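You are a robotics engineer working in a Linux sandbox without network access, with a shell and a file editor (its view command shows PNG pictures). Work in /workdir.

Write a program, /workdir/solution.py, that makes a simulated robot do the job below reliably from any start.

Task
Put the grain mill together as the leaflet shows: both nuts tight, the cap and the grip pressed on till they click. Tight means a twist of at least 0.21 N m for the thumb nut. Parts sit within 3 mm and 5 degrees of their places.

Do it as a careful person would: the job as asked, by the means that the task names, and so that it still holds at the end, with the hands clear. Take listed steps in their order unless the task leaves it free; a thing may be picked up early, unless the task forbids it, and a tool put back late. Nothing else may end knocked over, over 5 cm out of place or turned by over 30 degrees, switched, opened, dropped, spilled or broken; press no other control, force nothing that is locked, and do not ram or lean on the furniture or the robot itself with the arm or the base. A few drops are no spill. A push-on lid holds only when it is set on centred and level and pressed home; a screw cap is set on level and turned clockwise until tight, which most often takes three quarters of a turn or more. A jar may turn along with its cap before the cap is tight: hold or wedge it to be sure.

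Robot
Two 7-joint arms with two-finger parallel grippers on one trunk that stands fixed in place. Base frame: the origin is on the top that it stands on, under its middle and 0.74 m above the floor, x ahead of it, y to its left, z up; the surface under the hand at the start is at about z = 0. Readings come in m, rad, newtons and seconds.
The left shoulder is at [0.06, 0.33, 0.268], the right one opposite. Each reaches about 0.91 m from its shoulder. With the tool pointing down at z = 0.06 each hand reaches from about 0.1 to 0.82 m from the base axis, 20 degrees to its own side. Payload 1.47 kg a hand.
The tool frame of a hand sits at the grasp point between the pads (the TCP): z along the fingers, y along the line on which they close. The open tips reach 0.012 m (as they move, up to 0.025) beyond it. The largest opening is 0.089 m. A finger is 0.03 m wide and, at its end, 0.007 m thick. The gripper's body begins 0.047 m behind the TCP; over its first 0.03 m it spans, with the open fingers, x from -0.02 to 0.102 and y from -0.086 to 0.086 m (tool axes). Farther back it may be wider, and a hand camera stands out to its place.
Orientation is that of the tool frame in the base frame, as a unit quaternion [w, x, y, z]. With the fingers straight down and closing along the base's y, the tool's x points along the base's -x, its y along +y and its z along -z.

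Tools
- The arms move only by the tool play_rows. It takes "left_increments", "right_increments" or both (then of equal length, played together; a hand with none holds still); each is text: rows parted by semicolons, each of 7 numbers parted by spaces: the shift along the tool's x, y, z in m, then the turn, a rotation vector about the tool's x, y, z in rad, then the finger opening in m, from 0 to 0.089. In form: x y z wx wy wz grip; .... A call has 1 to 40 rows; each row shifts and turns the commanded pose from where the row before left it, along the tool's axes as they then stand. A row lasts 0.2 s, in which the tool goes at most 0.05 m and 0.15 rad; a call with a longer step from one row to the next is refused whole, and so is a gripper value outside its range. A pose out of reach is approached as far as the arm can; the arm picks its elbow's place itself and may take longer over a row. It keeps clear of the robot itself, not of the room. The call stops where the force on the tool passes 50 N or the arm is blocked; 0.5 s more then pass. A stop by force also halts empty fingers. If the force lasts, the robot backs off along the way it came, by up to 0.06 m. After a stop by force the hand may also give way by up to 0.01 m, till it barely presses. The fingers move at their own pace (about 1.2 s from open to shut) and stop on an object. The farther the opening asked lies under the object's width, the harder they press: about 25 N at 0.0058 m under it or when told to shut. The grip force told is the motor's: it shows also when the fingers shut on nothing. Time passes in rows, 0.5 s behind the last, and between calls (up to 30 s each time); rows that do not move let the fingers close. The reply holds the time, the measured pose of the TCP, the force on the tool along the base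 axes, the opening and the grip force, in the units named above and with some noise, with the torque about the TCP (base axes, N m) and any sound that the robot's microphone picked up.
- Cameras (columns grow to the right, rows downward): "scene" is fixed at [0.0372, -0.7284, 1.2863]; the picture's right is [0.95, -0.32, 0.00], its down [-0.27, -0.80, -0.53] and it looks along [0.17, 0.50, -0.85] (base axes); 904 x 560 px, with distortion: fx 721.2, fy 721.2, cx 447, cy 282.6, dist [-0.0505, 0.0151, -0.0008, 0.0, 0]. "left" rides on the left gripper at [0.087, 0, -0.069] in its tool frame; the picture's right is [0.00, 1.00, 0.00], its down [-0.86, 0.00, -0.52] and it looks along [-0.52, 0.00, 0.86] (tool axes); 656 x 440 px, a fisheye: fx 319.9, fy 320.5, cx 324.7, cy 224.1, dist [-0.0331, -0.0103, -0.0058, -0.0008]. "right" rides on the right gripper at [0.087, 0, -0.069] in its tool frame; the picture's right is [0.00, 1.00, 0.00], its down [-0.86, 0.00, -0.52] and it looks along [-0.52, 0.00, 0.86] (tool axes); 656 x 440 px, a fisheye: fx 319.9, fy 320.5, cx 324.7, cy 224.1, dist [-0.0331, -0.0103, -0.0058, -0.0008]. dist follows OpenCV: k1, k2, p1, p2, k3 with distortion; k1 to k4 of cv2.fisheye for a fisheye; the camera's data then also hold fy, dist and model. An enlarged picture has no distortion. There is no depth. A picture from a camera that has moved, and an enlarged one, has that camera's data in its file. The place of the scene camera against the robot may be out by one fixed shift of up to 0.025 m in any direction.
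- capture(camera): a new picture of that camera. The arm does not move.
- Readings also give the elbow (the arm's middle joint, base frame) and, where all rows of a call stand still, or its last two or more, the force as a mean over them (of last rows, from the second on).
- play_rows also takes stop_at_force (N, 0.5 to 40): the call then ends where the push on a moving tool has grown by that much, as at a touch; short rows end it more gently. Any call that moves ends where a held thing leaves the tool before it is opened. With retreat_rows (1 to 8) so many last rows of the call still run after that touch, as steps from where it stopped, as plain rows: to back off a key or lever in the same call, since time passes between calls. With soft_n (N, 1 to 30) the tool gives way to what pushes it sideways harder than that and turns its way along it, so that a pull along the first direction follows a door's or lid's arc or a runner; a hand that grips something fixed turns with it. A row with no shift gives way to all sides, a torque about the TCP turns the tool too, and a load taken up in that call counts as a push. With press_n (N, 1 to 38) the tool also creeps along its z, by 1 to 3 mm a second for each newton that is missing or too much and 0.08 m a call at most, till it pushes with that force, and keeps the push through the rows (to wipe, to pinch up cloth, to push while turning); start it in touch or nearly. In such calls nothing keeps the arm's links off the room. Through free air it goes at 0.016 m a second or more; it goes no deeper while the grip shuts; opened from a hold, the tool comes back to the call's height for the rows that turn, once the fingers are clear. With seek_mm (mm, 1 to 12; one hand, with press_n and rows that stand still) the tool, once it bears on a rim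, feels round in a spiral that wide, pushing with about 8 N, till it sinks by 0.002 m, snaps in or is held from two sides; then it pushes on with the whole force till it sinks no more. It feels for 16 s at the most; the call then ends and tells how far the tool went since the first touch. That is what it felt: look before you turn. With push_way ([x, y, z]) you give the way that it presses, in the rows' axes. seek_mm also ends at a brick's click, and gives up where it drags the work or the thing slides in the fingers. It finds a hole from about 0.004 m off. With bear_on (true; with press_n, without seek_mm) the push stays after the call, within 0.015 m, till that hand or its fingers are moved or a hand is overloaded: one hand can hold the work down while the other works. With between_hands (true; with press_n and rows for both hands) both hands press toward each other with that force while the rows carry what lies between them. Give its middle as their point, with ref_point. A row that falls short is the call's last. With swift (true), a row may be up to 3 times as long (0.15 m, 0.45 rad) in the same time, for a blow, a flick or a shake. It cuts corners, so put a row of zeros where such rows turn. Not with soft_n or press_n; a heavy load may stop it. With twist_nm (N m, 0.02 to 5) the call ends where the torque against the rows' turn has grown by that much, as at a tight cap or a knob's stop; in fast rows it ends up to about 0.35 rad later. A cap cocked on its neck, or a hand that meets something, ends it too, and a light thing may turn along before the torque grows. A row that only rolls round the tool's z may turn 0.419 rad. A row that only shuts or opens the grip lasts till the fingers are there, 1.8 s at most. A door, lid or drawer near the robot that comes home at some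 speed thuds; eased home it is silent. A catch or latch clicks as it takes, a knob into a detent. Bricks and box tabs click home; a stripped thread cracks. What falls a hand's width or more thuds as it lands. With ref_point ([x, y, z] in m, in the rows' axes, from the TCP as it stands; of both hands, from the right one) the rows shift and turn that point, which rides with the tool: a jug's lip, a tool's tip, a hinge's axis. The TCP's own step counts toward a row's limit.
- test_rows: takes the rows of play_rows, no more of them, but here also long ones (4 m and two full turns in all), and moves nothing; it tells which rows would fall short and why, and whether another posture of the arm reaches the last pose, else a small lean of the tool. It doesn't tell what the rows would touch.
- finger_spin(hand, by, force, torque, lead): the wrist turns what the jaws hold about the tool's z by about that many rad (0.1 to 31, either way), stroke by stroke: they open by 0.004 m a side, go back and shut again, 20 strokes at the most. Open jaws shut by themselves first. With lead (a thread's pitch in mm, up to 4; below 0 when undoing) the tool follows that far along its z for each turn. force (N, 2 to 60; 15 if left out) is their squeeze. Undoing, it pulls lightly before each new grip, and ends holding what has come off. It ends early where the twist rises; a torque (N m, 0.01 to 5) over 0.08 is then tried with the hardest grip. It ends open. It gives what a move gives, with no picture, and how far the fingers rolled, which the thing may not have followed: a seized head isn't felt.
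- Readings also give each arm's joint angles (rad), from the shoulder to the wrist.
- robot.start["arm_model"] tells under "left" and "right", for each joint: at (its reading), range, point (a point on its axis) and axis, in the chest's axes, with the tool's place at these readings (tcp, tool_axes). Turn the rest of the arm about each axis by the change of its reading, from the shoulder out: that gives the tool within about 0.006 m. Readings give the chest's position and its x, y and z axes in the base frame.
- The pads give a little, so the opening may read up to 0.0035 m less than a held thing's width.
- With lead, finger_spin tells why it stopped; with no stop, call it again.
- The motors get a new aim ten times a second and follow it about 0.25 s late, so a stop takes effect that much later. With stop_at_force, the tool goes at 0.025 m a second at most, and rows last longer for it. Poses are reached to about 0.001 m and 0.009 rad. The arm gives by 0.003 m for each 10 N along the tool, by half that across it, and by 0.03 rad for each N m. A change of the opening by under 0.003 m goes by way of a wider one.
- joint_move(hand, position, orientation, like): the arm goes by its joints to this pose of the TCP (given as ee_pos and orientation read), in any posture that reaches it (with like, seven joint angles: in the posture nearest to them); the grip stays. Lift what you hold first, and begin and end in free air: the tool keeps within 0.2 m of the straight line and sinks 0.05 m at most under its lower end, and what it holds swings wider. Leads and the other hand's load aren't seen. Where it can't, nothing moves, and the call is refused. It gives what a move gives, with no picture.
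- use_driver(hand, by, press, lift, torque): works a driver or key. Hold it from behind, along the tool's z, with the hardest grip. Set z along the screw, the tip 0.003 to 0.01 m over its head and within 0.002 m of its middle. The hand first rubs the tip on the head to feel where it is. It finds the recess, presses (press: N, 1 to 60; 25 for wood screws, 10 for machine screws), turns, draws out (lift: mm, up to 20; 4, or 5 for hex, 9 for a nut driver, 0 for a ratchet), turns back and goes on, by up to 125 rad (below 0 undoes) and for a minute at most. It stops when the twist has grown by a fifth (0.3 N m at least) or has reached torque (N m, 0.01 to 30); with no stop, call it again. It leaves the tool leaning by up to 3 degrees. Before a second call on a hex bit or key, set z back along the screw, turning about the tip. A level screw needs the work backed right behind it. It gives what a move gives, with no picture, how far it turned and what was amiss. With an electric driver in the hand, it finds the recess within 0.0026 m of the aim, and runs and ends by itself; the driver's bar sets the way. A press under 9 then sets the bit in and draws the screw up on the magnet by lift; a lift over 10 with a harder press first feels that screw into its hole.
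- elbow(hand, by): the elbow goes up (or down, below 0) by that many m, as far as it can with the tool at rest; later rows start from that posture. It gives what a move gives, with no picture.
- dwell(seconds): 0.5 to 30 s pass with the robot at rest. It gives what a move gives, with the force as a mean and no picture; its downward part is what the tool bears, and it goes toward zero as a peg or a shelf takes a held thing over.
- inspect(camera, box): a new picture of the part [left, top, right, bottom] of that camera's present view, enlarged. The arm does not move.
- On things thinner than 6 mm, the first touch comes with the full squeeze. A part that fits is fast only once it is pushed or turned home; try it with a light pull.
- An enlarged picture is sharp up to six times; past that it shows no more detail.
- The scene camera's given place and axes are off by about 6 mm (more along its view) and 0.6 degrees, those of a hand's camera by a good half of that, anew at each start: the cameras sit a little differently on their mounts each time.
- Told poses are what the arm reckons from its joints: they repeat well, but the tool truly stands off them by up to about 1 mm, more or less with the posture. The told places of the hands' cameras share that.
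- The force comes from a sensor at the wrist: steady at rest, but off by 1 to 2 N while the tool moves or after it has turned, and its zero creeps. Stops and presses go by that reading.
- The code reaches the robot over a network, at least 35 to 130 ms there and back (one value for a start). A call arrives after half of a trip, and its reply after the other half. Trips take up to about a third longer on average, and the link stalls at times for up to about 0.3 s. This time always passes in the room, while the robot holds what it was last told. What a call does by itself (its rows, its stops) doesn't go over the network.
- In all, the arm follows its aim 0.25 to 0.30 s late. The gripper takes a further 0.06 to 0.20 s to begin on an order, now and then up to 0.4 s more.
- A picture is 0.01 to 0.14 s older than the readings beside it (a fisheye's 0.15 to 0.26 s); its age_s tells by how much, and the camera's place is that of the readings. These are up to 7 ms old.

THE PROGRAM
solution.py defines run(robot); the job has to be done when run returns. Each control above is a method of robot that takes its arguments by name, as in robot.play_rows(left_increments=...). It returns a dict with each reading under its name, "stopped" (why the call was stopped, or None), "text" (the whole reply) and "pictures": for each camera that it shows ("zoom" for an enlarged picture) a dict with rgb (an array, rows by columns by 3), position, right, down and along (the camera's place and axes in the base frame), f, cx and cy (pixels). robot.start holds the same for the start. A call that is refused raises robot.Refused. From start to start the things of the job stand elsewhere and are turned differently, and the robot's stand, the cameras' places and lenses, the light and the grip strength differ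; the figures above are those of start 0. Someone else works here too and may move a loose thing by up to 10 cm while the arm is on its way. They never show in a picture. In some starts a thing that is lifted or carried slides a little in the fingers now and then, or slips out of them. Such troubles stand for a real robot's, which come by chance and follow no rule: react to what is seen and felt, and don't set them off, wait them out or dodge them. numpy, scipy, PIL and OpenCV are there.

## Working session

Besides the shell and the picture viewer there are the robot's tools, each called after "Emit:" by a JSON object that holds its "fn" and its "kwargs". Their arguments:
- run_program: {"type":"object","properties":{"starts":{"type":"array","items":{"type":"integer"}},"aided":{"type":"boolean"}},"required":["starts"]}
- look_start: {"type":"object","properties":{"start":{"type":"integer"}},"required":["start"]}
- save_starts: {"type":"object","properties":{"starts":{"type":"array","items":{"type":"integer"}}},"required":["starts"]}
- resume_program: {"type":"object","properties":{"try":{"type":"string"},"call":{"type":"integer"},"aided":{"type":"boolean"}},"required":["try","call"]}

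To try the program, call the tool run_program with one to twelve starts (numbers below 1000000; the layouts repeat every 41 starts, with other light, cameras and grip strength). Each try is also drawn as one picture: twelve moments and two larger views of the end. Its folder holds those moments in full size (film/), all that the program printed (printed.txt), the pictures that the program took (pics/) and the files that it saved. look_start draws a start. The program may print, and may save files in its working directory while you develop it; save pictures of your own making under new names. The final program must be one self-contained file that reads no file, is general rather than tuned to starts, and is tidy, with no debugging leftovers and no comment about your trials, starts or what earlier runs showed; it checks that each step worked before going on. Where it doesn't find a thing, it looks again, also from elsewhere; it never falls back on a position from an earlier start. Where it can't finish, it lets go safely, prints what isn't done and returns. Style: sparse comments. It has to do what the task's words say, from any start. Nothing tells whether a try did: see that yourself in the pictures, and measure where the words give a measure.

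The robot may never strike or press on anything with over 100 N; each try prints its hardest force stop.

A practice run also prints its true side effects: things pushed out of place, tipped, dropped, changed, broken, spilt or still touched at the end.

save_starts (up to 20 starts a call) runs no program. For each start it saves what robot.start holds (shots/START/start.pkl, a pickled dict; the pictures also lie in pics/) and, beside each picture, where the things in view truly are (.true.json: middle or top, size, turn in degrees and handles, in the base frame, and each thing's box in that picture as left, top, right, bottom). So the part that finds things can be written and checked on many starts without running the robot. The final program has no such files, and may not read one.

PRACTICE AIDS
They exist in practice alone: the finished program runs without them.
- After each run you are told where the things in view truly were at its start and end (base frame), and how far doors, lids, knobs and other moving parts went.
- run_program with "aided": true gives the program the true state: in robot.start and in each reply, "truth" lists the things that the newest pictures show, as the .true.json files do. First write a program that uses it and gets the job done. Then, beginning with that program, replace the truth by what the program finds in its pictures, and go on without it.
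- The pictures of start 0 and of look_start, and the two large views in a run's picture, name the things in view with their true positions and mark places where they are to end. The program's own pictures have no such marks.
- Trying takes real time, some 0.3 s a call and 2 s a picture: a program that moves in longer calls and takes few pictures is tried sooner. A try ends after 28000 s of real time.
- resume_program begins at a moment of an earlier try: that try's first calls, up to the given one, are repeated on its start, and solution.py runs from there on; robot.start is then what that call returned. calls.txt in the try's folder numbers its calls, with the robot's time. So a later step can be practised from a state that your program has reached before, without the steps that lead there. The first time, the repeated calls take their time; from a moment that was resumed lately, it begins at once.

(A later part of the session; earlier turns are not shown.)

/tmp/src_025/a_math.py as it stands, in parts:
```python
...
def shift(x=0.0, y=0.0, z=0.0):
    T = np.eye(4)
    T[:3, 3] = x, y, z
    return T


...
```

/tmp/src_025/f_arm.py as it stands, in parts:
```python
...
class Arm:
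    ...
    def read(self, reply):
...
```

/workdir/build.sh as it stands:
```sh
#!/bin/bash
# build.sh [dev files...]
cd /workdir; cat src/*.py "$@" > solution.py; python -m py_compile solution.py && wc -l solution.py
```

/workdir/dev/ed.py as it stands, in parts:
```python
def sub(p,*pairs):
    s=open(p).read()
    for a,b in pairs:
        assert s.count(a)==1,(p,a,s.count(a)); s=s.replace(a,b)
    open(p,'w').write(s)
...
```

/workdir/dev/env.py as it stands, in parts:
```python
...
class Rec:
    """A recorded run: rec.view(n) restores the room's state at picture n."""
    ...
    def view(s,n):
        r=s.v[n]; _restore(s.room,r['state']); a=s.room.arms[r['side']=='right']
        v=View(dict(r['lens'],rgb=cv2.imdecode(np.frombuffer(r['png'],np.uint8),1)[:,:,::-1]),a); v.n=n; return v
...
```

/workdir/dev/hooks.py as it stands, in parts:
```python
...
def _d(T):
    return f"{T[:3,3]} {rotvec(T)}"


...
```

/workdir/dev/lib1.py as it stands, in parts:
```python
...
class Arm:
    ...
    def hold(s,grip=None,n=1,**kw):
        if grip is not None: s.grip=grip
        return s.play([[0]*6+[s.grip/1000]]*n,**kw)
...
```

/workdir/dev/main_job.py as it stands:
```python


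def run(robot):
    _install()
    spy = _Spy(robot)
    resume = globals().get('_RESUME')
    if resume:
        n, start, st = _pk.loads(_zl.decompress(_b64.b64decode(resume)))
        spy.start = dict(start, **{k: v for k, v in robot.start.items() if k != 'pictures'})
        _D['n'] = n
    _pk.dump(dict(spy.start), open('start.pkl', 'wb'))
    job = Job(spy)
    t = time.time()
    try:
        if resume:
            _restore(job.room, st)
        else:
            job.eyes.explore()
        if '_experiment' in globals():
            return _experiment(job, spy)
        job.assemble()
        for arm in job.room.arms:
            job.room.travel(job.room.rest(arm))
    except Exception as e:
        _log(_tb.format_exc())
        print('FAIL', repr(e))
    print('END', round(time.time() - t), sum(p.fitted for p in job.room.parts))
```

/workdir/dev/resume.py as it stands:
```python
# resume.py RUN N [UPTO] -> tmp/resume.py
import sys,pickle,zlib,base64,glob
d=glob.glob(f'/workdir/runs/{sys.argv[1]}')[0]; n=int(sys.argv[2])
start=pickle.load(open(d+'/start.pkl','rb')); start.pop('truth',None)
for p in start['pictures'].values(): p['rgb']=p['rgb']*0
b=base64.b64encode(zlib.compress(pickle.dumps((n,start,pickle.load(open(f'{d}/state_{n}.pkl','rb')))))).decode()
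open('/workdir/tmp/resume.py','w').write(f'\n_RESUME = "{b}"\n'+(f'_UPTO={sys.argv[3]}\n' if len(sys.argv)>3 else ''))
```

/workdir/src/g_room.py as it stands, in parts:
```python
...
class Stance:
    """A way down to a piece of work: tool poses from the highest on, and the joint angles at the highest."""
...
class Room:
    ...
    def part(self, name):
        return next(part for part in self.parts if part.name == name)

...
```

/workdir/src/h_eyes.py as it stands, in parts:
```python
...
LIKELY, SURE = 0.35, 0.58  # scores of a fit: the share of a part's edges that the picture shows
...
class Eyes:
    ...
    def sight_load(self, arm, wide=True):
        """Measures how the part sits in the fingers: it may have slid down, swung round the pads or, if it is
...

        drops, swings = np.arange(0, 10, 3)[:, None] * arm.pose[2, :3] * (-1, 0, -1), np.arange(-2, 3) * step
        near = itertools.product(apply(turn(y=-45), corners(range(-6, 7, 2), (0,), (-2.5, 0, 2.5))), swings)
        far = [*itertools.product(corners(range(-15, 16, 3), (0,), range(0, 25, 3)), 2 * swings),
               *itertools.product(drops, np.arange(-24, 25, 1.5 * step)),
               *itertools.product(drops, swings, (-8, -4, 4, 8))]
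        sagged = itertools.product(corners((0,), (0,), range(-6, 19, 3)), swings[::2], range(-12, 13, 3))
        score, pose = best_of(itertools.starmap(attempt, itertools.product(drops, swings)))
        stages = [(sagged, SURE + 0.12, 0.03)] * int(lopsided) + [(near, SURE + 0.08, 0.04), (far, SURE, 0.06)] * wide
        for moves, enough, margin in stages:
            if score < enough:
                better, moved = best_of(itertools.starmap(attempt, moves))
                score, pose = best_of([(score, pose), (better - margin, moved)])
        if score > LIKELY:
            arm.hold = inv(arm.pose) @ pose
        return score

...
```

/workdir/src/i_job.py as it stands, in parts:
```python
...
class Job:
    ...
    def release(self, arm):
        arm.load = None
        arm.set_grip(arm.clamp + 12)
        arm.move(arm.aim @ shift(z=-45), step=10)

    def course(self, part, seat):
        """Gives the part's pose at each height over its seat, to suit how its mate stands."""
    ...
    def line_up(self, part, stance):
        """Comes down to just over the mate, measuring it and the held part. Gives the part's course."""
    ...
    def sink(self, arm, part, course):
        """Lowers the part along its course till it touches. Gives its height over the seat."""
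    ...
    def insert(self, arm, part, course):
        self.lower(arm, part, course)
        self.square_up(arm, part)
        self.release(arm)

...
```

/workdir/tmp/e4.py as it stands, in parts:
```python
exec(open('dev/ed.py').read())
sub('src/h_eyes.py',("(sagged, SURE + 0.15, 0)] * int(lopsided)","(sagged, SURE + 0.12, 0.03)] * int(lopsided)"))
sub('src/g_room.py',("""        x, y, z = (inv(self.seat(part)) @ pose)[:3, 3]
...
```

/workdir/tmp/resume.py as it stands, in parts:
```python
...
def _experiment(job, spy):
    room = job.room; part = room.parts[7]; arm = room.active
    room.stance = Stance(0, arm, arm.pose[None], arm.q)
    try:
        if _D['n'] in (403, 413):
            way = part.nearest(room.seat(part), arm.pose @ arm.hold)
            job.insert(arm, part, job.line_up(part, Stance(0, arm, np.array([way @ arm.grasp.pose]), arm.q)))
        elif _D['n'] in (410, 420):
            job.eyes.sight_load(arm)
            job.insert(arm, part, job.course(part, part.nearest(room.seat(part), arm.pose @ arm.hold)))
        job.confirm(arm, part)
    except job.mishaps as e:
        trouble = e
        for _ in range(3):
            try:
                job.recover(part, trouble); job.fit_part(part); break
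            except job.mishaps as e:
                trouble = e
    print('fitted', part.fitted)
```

View /workdir/tmp/a.png

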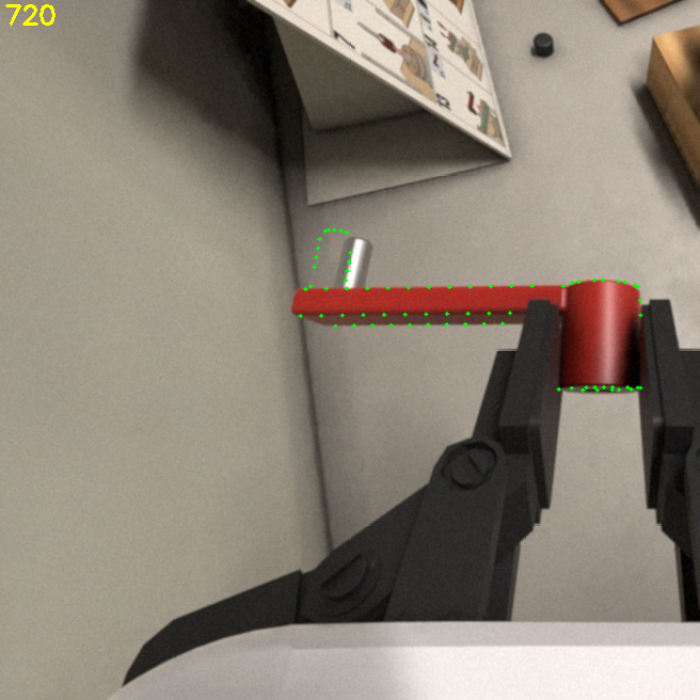

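```bash
cd /workdir && cat > tmp/e5.py <<'EOF'
exec(open('dev/ed.py').read())
sub('src/h_eyes.py',("(sagged, SURE + 0.12, 0.03)]","(sagged, SURE + 0.05, 0.03)]"),("            if score < enough:\n","            if score < enough + 0.1 * lopsided:\n"))
EOF
python tmp/e5.py; python - <<'EOF'
exec(open('dev/env.py').read())
for run,ns in (('024_start83',(720,741)),('024_start88',(112,)),('025_start97',(103,)),('023_start56',(95,)),('024_start84',(197,199))):
    rec=Rec(run)
    for n in ns:
        v=rec.view(n); arm=v.arm; rec.eyes.close_up=lambda *a: v; t=time.time(); s=rec.eyes.sight_load(arm); print(run,n,round(s,2),_d(arm.hold@arm.grasp.pose),round(time.time()-t), os.popen(f"grep -a '^\\[{n} .*sight_load' runs/{run}/log.txt").read()[:-1])
EOF
./build.sh dev/hooks.py dev/main_job.py tmp/resume.py
```

```text
024_start83 720 0.71 [-3.29  0.16  0.16] [ 0.43  4.4  -0.55] 5 [720 1288s] sight_load 0.74 [-6.81 -0.16  6.36] [-0.31  0.51 -0.73] w 22.0
024_start83 741 0.67 [-0.86 -0.26  0.91] [-0.65  1.43 -0.23] 17 [741 1333s] sight_load 0.68 [-0.86  0.11  1.14] [-0.21  1.11  0.02] w 8.0
024_start88 112 0.71 [-0.67 -0.76 -0.01] [-1.01  1.5   0.54] 5 [112 155s] sight_load 0.72 [ 0.41 -0.15  0.74] [ 0.04 -0.14  0.43] w 8.0
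025_start97 103 0.69 [-0.14  0.22  0.01] [ 0.84  0.6  -0.74] 5 [103 133s] sight_load 0.67 [ 0.23  0.07 -0.25] [ 0.27  0.19 -0.61] w 8.0
023_start56 95 0.7 [-1.75 -0.53 -1.01] [-1.09  1.71  0.06] 5 [95 137s] sight_load 0.68 [-0.53  0.32 -0.16] [ 0.18  1.27 -0.34] w 8.0
024_start84 197 0.78 [ 3.91 -0.15  0.75] [-0.41  0.27  0.09] 5 [197 294s] sight_load 0.60 [-0.56 -0.14  0.16] [0.06 0.23 0.22] w 4.8
024_start84 199 0.82 [ 3.97 -0.26  0.8 ] [-0.51  0.22  0.06] 5 [199 297s] sight_load 0.68 [-0.54 -0.18  0.1 ] [0.05 0.21 0.1 ] w 4.8
2323 solution.py
```

Emit:
{"fn": "resume_program", "kwargs": {"try": "026_start27", "call": 413}}

```text
start 27: the program ran to its end; ended at 768 s after 13 calls; force stops 0; side effects: none; picture: runs/028_start27/film.png
truly, at the start (base frame, m): meal drawer middle [0.412, 0.168, 0.019], turned -33.0 degrees; bearing bush middle [0.263, 0.177, 0.012], turned -120.0 degrees; bed stone middle [0.386, 0.023, 0.009], turned 10.0 degrees; spindle middle [0.343, -0.264, 0.09], turned -92.0 degrees; runner stone middle [0.084, 0.197, 0.01], turned -133.0 degrees; feed worm middle [0.109, 0.005, 0.011], turned 11.0 degrees; stone case middle [0.225, 0.36, 0.027], turned -90.0 degrees; grain hopper middle [0.39, 0.383, 0.023], turned -64.0 degrees; bridge bar middle [0.4, -0.352, 0.026], turned -92.0 degrees; pillar middle [0.34, -0.349, 0.053], turned -92.0 degrees; pillar middle [0.337, -0.424, 0.053], turned -92.0 degrees; crank middle [0.293, -0.542, 0.015], turned 40.0 degrees; thumb nut middle [0.079, -0.09, 0.008], turned -53.0 degrees; thumb nut middle [0.216, -0.241, 0.008], turned -106.0 degrees; spindle cap middle [0.191, -0.353, 0.008], turned -100.0 degrees; crank grip middle [0.134, -0.094, 0.025], turned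 132.0 degrees
truly, at the end (base frame, m): meal drawer middle [0.242, -0.066, 0.027], turned -90.0 degrees; bearing bush middle [0.258, -0.065, 0.062], turned -115.0 degrees; bed stone middle [0.258, -0.065, 0.071], turned -86.0 degrees; spindle middle [0.258, -0.065, 0.13], turned 1.0 degrees; runner stone middle [0.258, -0.065, 0.091], turned -89.0 degrees; feed worm middle [0.258, -0.065, 0.112], turned -89.0 degrees; stone case middle [0.258, -0.066, 0.089], turned 90.0 degrees; grain hopper middle [0.258, -0.066, 0.131], turned 0.0 degrees; bridge bar middle [0.4, -0.352, 0.026], turned -92.0 degrees; pillar middle [0.34, -0.349, 0.053], turned -92.0 degrees; pillar middle [0.337, -0.424, 0.053], turned -92.0 degrees; crank middle [0.293, -0.542, 0.015], turned 40.0 degrees; thumb nut middle [0.514, 0.322, 0.008], turned -131.0 degrees; thumb nut middle [0.216, -0.241, 0.008], turned -106.0 degrees; spindle cap middle [0.191, -0.353, 0.008], turned -100.0 degrees; crank grip middle [0.305, 0.114, 0.025], turned 59.0 degrees
fitted True
```

```bash
cd /workdir && cat > tmp/e6.py <<'EOF'
exec(open('dev/ed.py').read())
sub('src/h_eyes.py',("(sagged, SURE + 0.05, 0.03)]","(sagged, SURE, 0.03)]"),("enough + 0.1 * lopsided","enough + 0.15 * lopsided"))
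sub('tmp/resume.py',("""            job.insert(arm, part, job.line_up(part, Stance(0, arm, np.array([way @ arm.grasp.pose]), arm.q)))
""","""            course = job.line_up(part, Stance(0, arm, np.array([way @ arm.grasp.pose]), arm.q))
            if _MODE == 'a':
                job.sink(arm, part, lambda h: shift(*_OFF) @ course(h))
                job.insert(arm, part, course)
            else:
                job.sink(arm, part, lambda h: shift(*_OFF) @ course(h))
                job.release(arm); part.pose = course(0)
"""))
EOF
python tmp/e6.py; echo "_MODE,_OFF='b',(-5,0.5)" > tmp/mode.py; ./build.sh dev/hooks.py dev/main_job.py tmp/resume.py tmp/mode.py
```

```text
2330 solution.py
```

Emit:
{"fn": "resume_program", "kwargs": {"try": "026_start27", "call": 413}}

```text
start 27: the program ran to its end; ended at 819 s after 39 calls; force stops 0; side effects: none; picture: runs/029_start27/film.png
truly, at the start (base frame, m): meal drawer middle [0.412, 0.168, 0.019], turned -33.0 degrees; bearing bush middle [0.263, 0.177, 0.012], turned -120.0 degrees; bed stone middle [0.386, 0.023, 0.009], turned 10.0 degrees; spindle middle [0.343, -0.264, 0.09], turned -92.0 degrees; runner stone middle [0.084, 0.197, 0.01], turned -133.0 degrees; feed worm middle [0.109, 0.005, 0.011], turned 11.0 degrees; stone case middle [0.225, 0.36, 0.027], turned -90.0 degrees; grain hopper middle [0.39, 0.383, 0.023], turned -64.0 degrees; bridge bar middle [0.4, -0.352, 0.026], turned -92.0 degrees; pillar middle [0.34, -0.349, 0.053], turned -92.0 degrees; pillar middle [0.337, -0.424, 0.053], turned -92.0 degrees; crank middle [0.293, -0.542, 0.015], turned 40.0 degrees; thumb nut middle [0.079, -0.09, 0.008], turned -53.0 degrees; thumb nut middle [0.216, -0.241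, 0.008], turned -106.0 degrees; spindle cap middle [0.191, -0.353, 0.008], turned -100.0 degrees; crank grip middle [0.134, -0.094, 0.025], turned 132.0 degrees
truly, at the end (base frame, m): meal drawer middle [0.242, -0.066, 0.027], turned -90.0 degrees; spindle middle [0.258, -0.065, 0.13], turned 1.0 degrees; runner stone middle [0.258, -0.065, 0.091], turned -89.0 degrees; feed worm middle [0.258, -0.065, 0.112], turned -89.0 degrees; stone case middle [0.258, -0.066, 0.089], turned 90.0 degrees; grain hopper middle [0.258, -0.066, 0.131], turned 5.0 degrees; bridge bar middle [0.4, -0.352, 0.026], turned -92.0 degrees; pillar middle [0.34, -0.349, 0.053], turned -92.0 degrees; pillar middle [0.337, -0.424, 0.053], turned -92.0 degrees; crank middle [0.293, -0.542, 0.015], turned 40.0 degrees; thumb nut middle [0.514, 0.322, 0.008], turned -131.0 degrees; thumb nut middle [0.216, -0.241, 0.008], turned -106.0 degrees; spindle cap middle [0.191, -0.353, 0.008], turned -100.0 degrees; crank grip middle [0.305, 0.114, 0.025], turned 59.0 degrees; peg board middle [0.34, -0.349, 0.017], turned -92.0 degrees; grain mill leaflet middle [0.56, -0.366, 0.133], turned -94.0 degrees
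fitted True
```

```bash
cd /workdir; d=$(ls -d runs/* | tail -1); grep -av 'swing\|  \. \|examine' $d/log.txt | cut -c1-230 | tail -60
```

```text
[415 0s] sight_load 0.73 [ 0.23  1.51 12.32] [ 5.03  2.66 -0.29] w 6.6
[416 758s]   play left 2 {} True at [310.1 -35.5 292.7] err [-0.09 -0.24 -0.  ] [-0.39 -0.16 -0.03] F [-0.2 -0.1 -0.5] w 6.6 part [  0.6    0.04 237.06] [ -0.31  -0.4  119.97]
[417 758s] sight_mill 0.77 [ 1.72 -0.36  0.2 ] [-0.02 -0.04 -0.04]
[418 758s] sight_load 0.78 [ 0.24  1.62 12.47] [ 4.93  2.6  -0.28] w 6.6
[419 763s]   play left 8 {'stop_at_force': 5} True at [305.2 -36.7 268. ] err [ 0.17 -0.42  0.38] [-0.24 -0.14  0.02] F [-0.1 -0.2 -0.7] w 6.6 part [  0.15  -4.68 212.03] [ -0.16  -0.29 120.02]
[420 772s]   play left 40 {'stop_at_force': 5} False at [306.9 -37.7 166.3] err [ 2.2  -1.06  5.48] [-0.27 -0.21  0.14] F [ 1.2 -0.1  0.2] w 6.6 part [  0.96  -2.54 110.29] [ -0.16  -0.39 120.14]
[421 773s]   play left 1 {} True at [305.4 -37.7 165.7] err [-0.33 -1.08 -0.52] [-0.27 -0.21  0.14] F [-0.1  0.2  0.2] w 19.9
[422 775s]   play left 5 {} True at [325.8 -28.5 204.5] err [-0.76 -1.49 -0.39] [-0.22 -0.12  0.11] F [ 0.1 -0.2  0.1] w 19.9
[424 777s]   play left 3 {} True at [324.9 -27.7 274.1] err [-1.66 -0.07 -0.9 ] [-0.27 -0.21  0.14] F [ 0.   0.2 -0.1] w 19.9
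[425 779s]   play left 1 {} True at [325.2 -27.8 274.4] err [-0.57 -0.17 -0.57] [-0.29 -0.24  0.04] F [0.  0.1 0.2] w 88.9
[426 779s] sight_fitted grain hopper 0.23 [  0.  -0. 108.] [ -0.   0. 120.]
[428 782s] sight_fitted grain hopper 0.30 [  0.  -0. 108.] [ -0.   0. 120.]
[430 785s] sight_fitted grain hopper 0.30 [  0.  -0. 108.] [ -0.   0. 120.]
[433 791s] sight_fitted grain hopper 0.27 [  0.  -0. 108.] [ -0.   0. 120.]
[433 791s] TROUBLE grain hopper Lost('it is not in its place') ['_experiment', 'confirm']
[434 796s]   play right 1 {} True at [258.9 -66.7 353.8] err [ 0.54 -0.09 -0.14] [0.08 0.08 0.  ] F [-1.5 -0.2  0.4] w 88.9
[435 797s]   play right 1 {} True at [259.  -66.7 353.8] err [ 0.64 -0.09 -0.14] [0.08 0.08 0.  ] F [-1.4 -0.2  0.4] w 88.9
[437 799s]   judge grain hopper 0.89 [0.28 0.1  0.32] [ 0.33 -0.01 -2.39]
[437 799s] track grain hopper (253.34 -67.40 112.86 h27.7 l7.8) 
[438 799s]   judge thumb nut 0.60 [ 0.3 -0.2  0.1] [-0.01 -0.01 -0.02]
[438 799s]   judge thumb nut 0.31 [ 1.5  -0.99  0.03] [-0.    0.   -0.04]
[438 799s]   judge thumb nut 0.59 [2.69 0.49 0.12] [-0.01 -0.01 -0.03]
[438 799s]   judge thumb nut 0.56 [0.95 2.22 0.08] [-0.   -0.01 -1.19]
[438 799s]   judge thumb nut 0.58 [-1.48  1.54  0.07] [-0.01 -0.02  0.  ]
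[438 799s]   judge thumb nut 0.59 [-2.06 -0.84  0.06] [-0.01 -0.02  0.39]
[438 799s]   judge thumb nut 0.38 [-0.26 -2.    0.05] [ 0.   -0.01  2.15]
[438 799s] track thumb nut (215.73 -241.24 0.10 h-106.0 l0.0) 
[438 799s] ===== grain hopper
[441 804s]   judge grain hopper 0.95 [-0.48  0.05  0.2 ] [ 0.1   0.11 -1.1 ]
[441 804s] track grain hopper (252.93 -67.20 113.11 h-18.7 l7.8) 
[442 806s]   play right 4 {} True at [330.3 -85.3 191.9] err [-0.28 -0.01 -0.08] [ 0.08 -0.05  0.08] F [-0.6  0.1  1.1] w 20.6
[443 806s]   judge grain hopper 0.85 [ 0.52  0.21 -0.16] [-0.01 -0.09  0.43]
[443 806s] track grain hopper (253.47 -67.18 112.88 h-18.3 l7.8) 
[444 809s]   play right 13 {'stop_at_force': 6} True at [307.9 -80.9 152.9] err [ 0.08 -0.1  -0.66] [-0.03  0.13  0.18] F [-0.1  0.1  0. ] w 20.6
[445 811s]   play right 1 {} True at [307.7 -80.8 153.1] err [-0.12 -0.   -0.46] [0.04 0.21 0.07] F [-0.7  0.4  0.7] w 8.0
[446 813s]   play right 7 {'stop_at_force': 5} False at [308.  -79.5 154.1] err [-0.1   0.29  2.44] [-0.03  0.09 -0.29] F [ 0.1 -0.3  0.3] w 8.0 part [ -0.51  -0.11 108.  ] [-0.09  0.03 74.71]
[447 814s]   play right 1 {} True at [308.  -79.5 154. ] err [-0.11  0.28 -0.06] [-0.01  0.07 -0.2 ] F [-0.1 -0.1 -0.2] w 20.3
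[448 816s]   play right 5 {} True at [326.6 -84.6 194.5] err [-0.36  0.   -0.14] [-0.01  0.07 -0.2 ] F [-0.5 -0.2 -0.2] w 20.3
[450 817s]   play right 3 {} True at [326.2 -85.  275.1] err [-0.76 -0.4   0.1 ] [-0.12 -0.02 -0.25] F [-0.2 -0.1 -0.4] w 20.3
[451 819s]   play right 1 {} True at [326.4 -84.8 275.1] err [-0.56 -0.2   0.1 ] [-0.1  -0.   -0.18] F [-0.1 -0.2 -0.3] w 88.9
[452 819s] sight_fitted grain hopper 0.80 [ -0.27  -0.11 107.91] [ 0.2   0.03 74.71]
```

```bash
cd /workdir && echo "_MODE,_OFF='a',(-6,-2)" > tmp/mode.py; sed -i "s/^                job.insert(arm, part, course)$/                old = job.sink; job.sink = lambda *a: (setattr(job, 'sink', old), 5)[1]; job.insert(arm, part, course)/" tmp/resume.py; ./build.sh dev/hooks.py dev/main_job.py tmp/resume.py tmp/mode.py
```

```text
2330 solution.py
```

Emit:
{"fn": "resume_program", "kwargs": {"try": "026_start27", "call": 413}}

```text
start 27: the program ran to its end; ended at 809 s after 21 calls; force stops 0; side effects: none; picture: runs/030_start27/film.png
truly, at the start (base frame, m): meal drawer middle [0.412, 0.168, 0.019], turned -33.0 degrees; bearing bush middle [0.263, 0.177, 0.012], turned -120.0 degrees; bed stone middle [0.386, 0.023, 0.009], turned 10.0 degrees; spindle middle [0.343, -0.264, 0.09], turned -92.0 degrees; runner stone middle [0.084, 0.197, 0.01], turned -133.0 degrees; feed worm middle [0.109, 0.005, 0.011], turned 11.0 degrees; stone case middle [0.225, 0.36, 0.027], turned -90.0 degrees; grain hopper middle [0.39, 0.383, 0.023], turned -64.0 degrees; bridge bar middle [0.4, -0.352, 0.026], turned -92.0 degrees; pillar middle [0.34, -0.349, 0.053], turned -92.0 degrees; pillar middle [0.337, -0.424, 0.053], turned -92.0 degrees; crank middle [0.293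, -0.542, 0.015], turned 40.0 degrees; thumb nut middle [0.079, -0.09, 0.008], turned -53.0 degrees; thumb nut middle [0.216, -0.241, 0.008], turned -106.0 degrees; spindle cap middle [0.191, -0.353, 0.008], turned -100.0 degrees; crank grip middle [0.134, -0.094, 0.025], turned 132.0 degrees
truly, at the end (base frame, m): meal drawer middle [0.242, -0.066, 0.027], turned -90.0 degrees; spindle middle [0.257, -0.066, 0.13], turned 2.0 degrees; runner stone middle [0.257, -0.066, 0.091], turned -87.0 degrees; feed worm middle [0.257, -0.066, 0.112], turned -88.0 degrees; stone case middle [0.258, -0.066, 0.089], turned 90.0 degrees; grain hopper middle [0.258, -0.066, 0.131], turned 0.0 degrees; bridge bar middle [0.4, -0.352, 0.026], turned -92.0 degrees; pillar middle [0.34, -0.349, 0.053], turned -92.0 degrees; pillar middle [0.337, -0.424, 0.053], turned -92.0 degrees; crank middle [0.293, -0.542, 0.015], turned 40.0 degrees; thumb nut middle [0.514, 0.322, 0.008], turned -131.0 degrees; thumb nut middle [0.216, -0.241, 0.008], turned -106.0 degrees; spindle cap middle [0.191, -0.353, 0.008], turned -100.0 degrees; crank grip middle [0.305, 0.114, 0.025], turned 59.0 degrees; peg board middle [0.34, -0.349, 0.017], turned -92.0 degrees
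fitted True
```

```bash
cd /workdir; d=$(ls -d runs/* | tail -1); grep -av 'swing\|  \. \|examine\|judge' $d/log.txt | cut -c1-230 | tail -30; ./build.sh; awk 'length>120' solution.py
```

```text
[415 0s] sight_load 0.73 [ 0.23  1.51 12.32] [ 5.03  2.66 -0.29] w 6.6
[416 756s]   play left 2 {} True at [310.3 -34.6 292.7] err [ 0.11  0.66 -0.  ] [-0.2  -0.11  0.08] F [ 0.  -0.2 -0.7] w 6.6 part [ -0.39   0.26 237.  ] [ -0.14  -0.24 120.08]
[417 756s] sight_mill 0.73 [ 1.67 -0.23  0.22] [-0.01 -0.03 -0.02]
[418 756s] sight_load 0.78 [ 0.24  1.62 12.47] [ 4.94  2.6  -0.27] w 6.6
[419 760s]   play left 8 {'stop_at_force': 5} True at [303.9 -38.9 268. ] err [-0.2  -0.12  0.43] [-0.17 -0.02  0.06] F [ 0.   0.1 -0.3] w 6.6 part [  2.33  -6.15 212.06] [ -0.17  -0.13 120.06]
[420 767s]   play left 40 {'stop_at_force': 5} False at [305.6 -40.5 176.3] err [ 1.81 -1.39 15.53] [-0.33 -0.06  0.11] F [0.5 0.5 0.3] w 6.6 part [  3.84  -4.14 120.41] [ -0.31  -0.26 120.1 ]
[421 767s] sight_load 0.70 [ 0.18  0.71 12.02] [ 1.12  1.82 -0.45] w 6.6
[422 788s]   play left 4 {'press_n': 8, 'seek_mm': 3} True at [306.7 -40.6 173.3] err [ 2.13 -1.13 -3.07] [-1.28  1.33  1.11] F [1.7 2.2 9.2] w 7.3 part [  6.    -5.85 122.69] [ -5.69   3.76 120.82]
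[423 788s] sight_load 0.73 [ 0.15  0.35 11.99] [-1.84  0.09 -0.49] w 7.3
[424 790s]   play left 16 {'stop_at_force': 5} False at [305.8 -40.8 175.6] err [-1.54 -2.8  13.96] [-2.06  5.14 -0.97] F [ 0.  -0.4 -0.8] w 6.6 part [  3.91  -6.96 124.36] [ -5.23   4.15 118.93]
[425 790s] sight_load 0.69 [ 0.15  1.05 12.13] [ 2.02  0.27 -0.51] w 6.6
[426 799s]   play left 4 {'press_n': 8, 'seek_mm': 3} False at [312.  -37.6 155.5] err [  5.13   2.2  -19.34] [-5.46  6.25 -1.82] F [0.1 0.2 1.8] w 6.6 part [  3.46  -5.27 110.43] [-10.92   5.79 117.89]
[427 799s] sight_load 0.74 [ 0.08  0.37 12.22] [-1.41  0.49 -0.5 ] w 6.6
[428 802s]   play left 9 {'stop_at_force': 5} False at [308.3 -38.3 165.2] err [ 0.72 -0.26  2.96] [-0.38  0.26 -0.27] F [-0.1  0.2  0.6] w 6.6 part [  0.42   0.32 108.54] [ -0.55   0.04 119.73]
[429 803s]   play left 1 {} True at [308.2 -38.3 165.2] err [-0.69 -0.4  -0.15] [ 2.12 -3.48  0.25] F [ 0.1 -0.1  0. ] w 19.9
[430 805s]   play left 5 {} True at [323.3 -29.4 205.5] err [-4.25 -1.9   0.54] [ 2.17 -3.55  0.08] F [-0.1  0.  -0.1] w 19.9
[432 807s]   play left 3 {} True at [318.2 -31.8 275.2] err [-5.94 -3.24  0.2 ] [ 2.06 -3.58  0.27] F [-0.2  0.2 -0.2] w 19.9
[433 809s]   play left 1 {} True at [318.3 -31.7 275.2] err [0.1 0.1 0. ] [0.05 0.03 0.25] F [ 0.   0.  -0.3] w 88.9
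[434 809s] sight_fitted grain hopper 0.58 [  0.41  -0.22 107.55] [  0.17   0.23 119.73]
2137 solution.py
```

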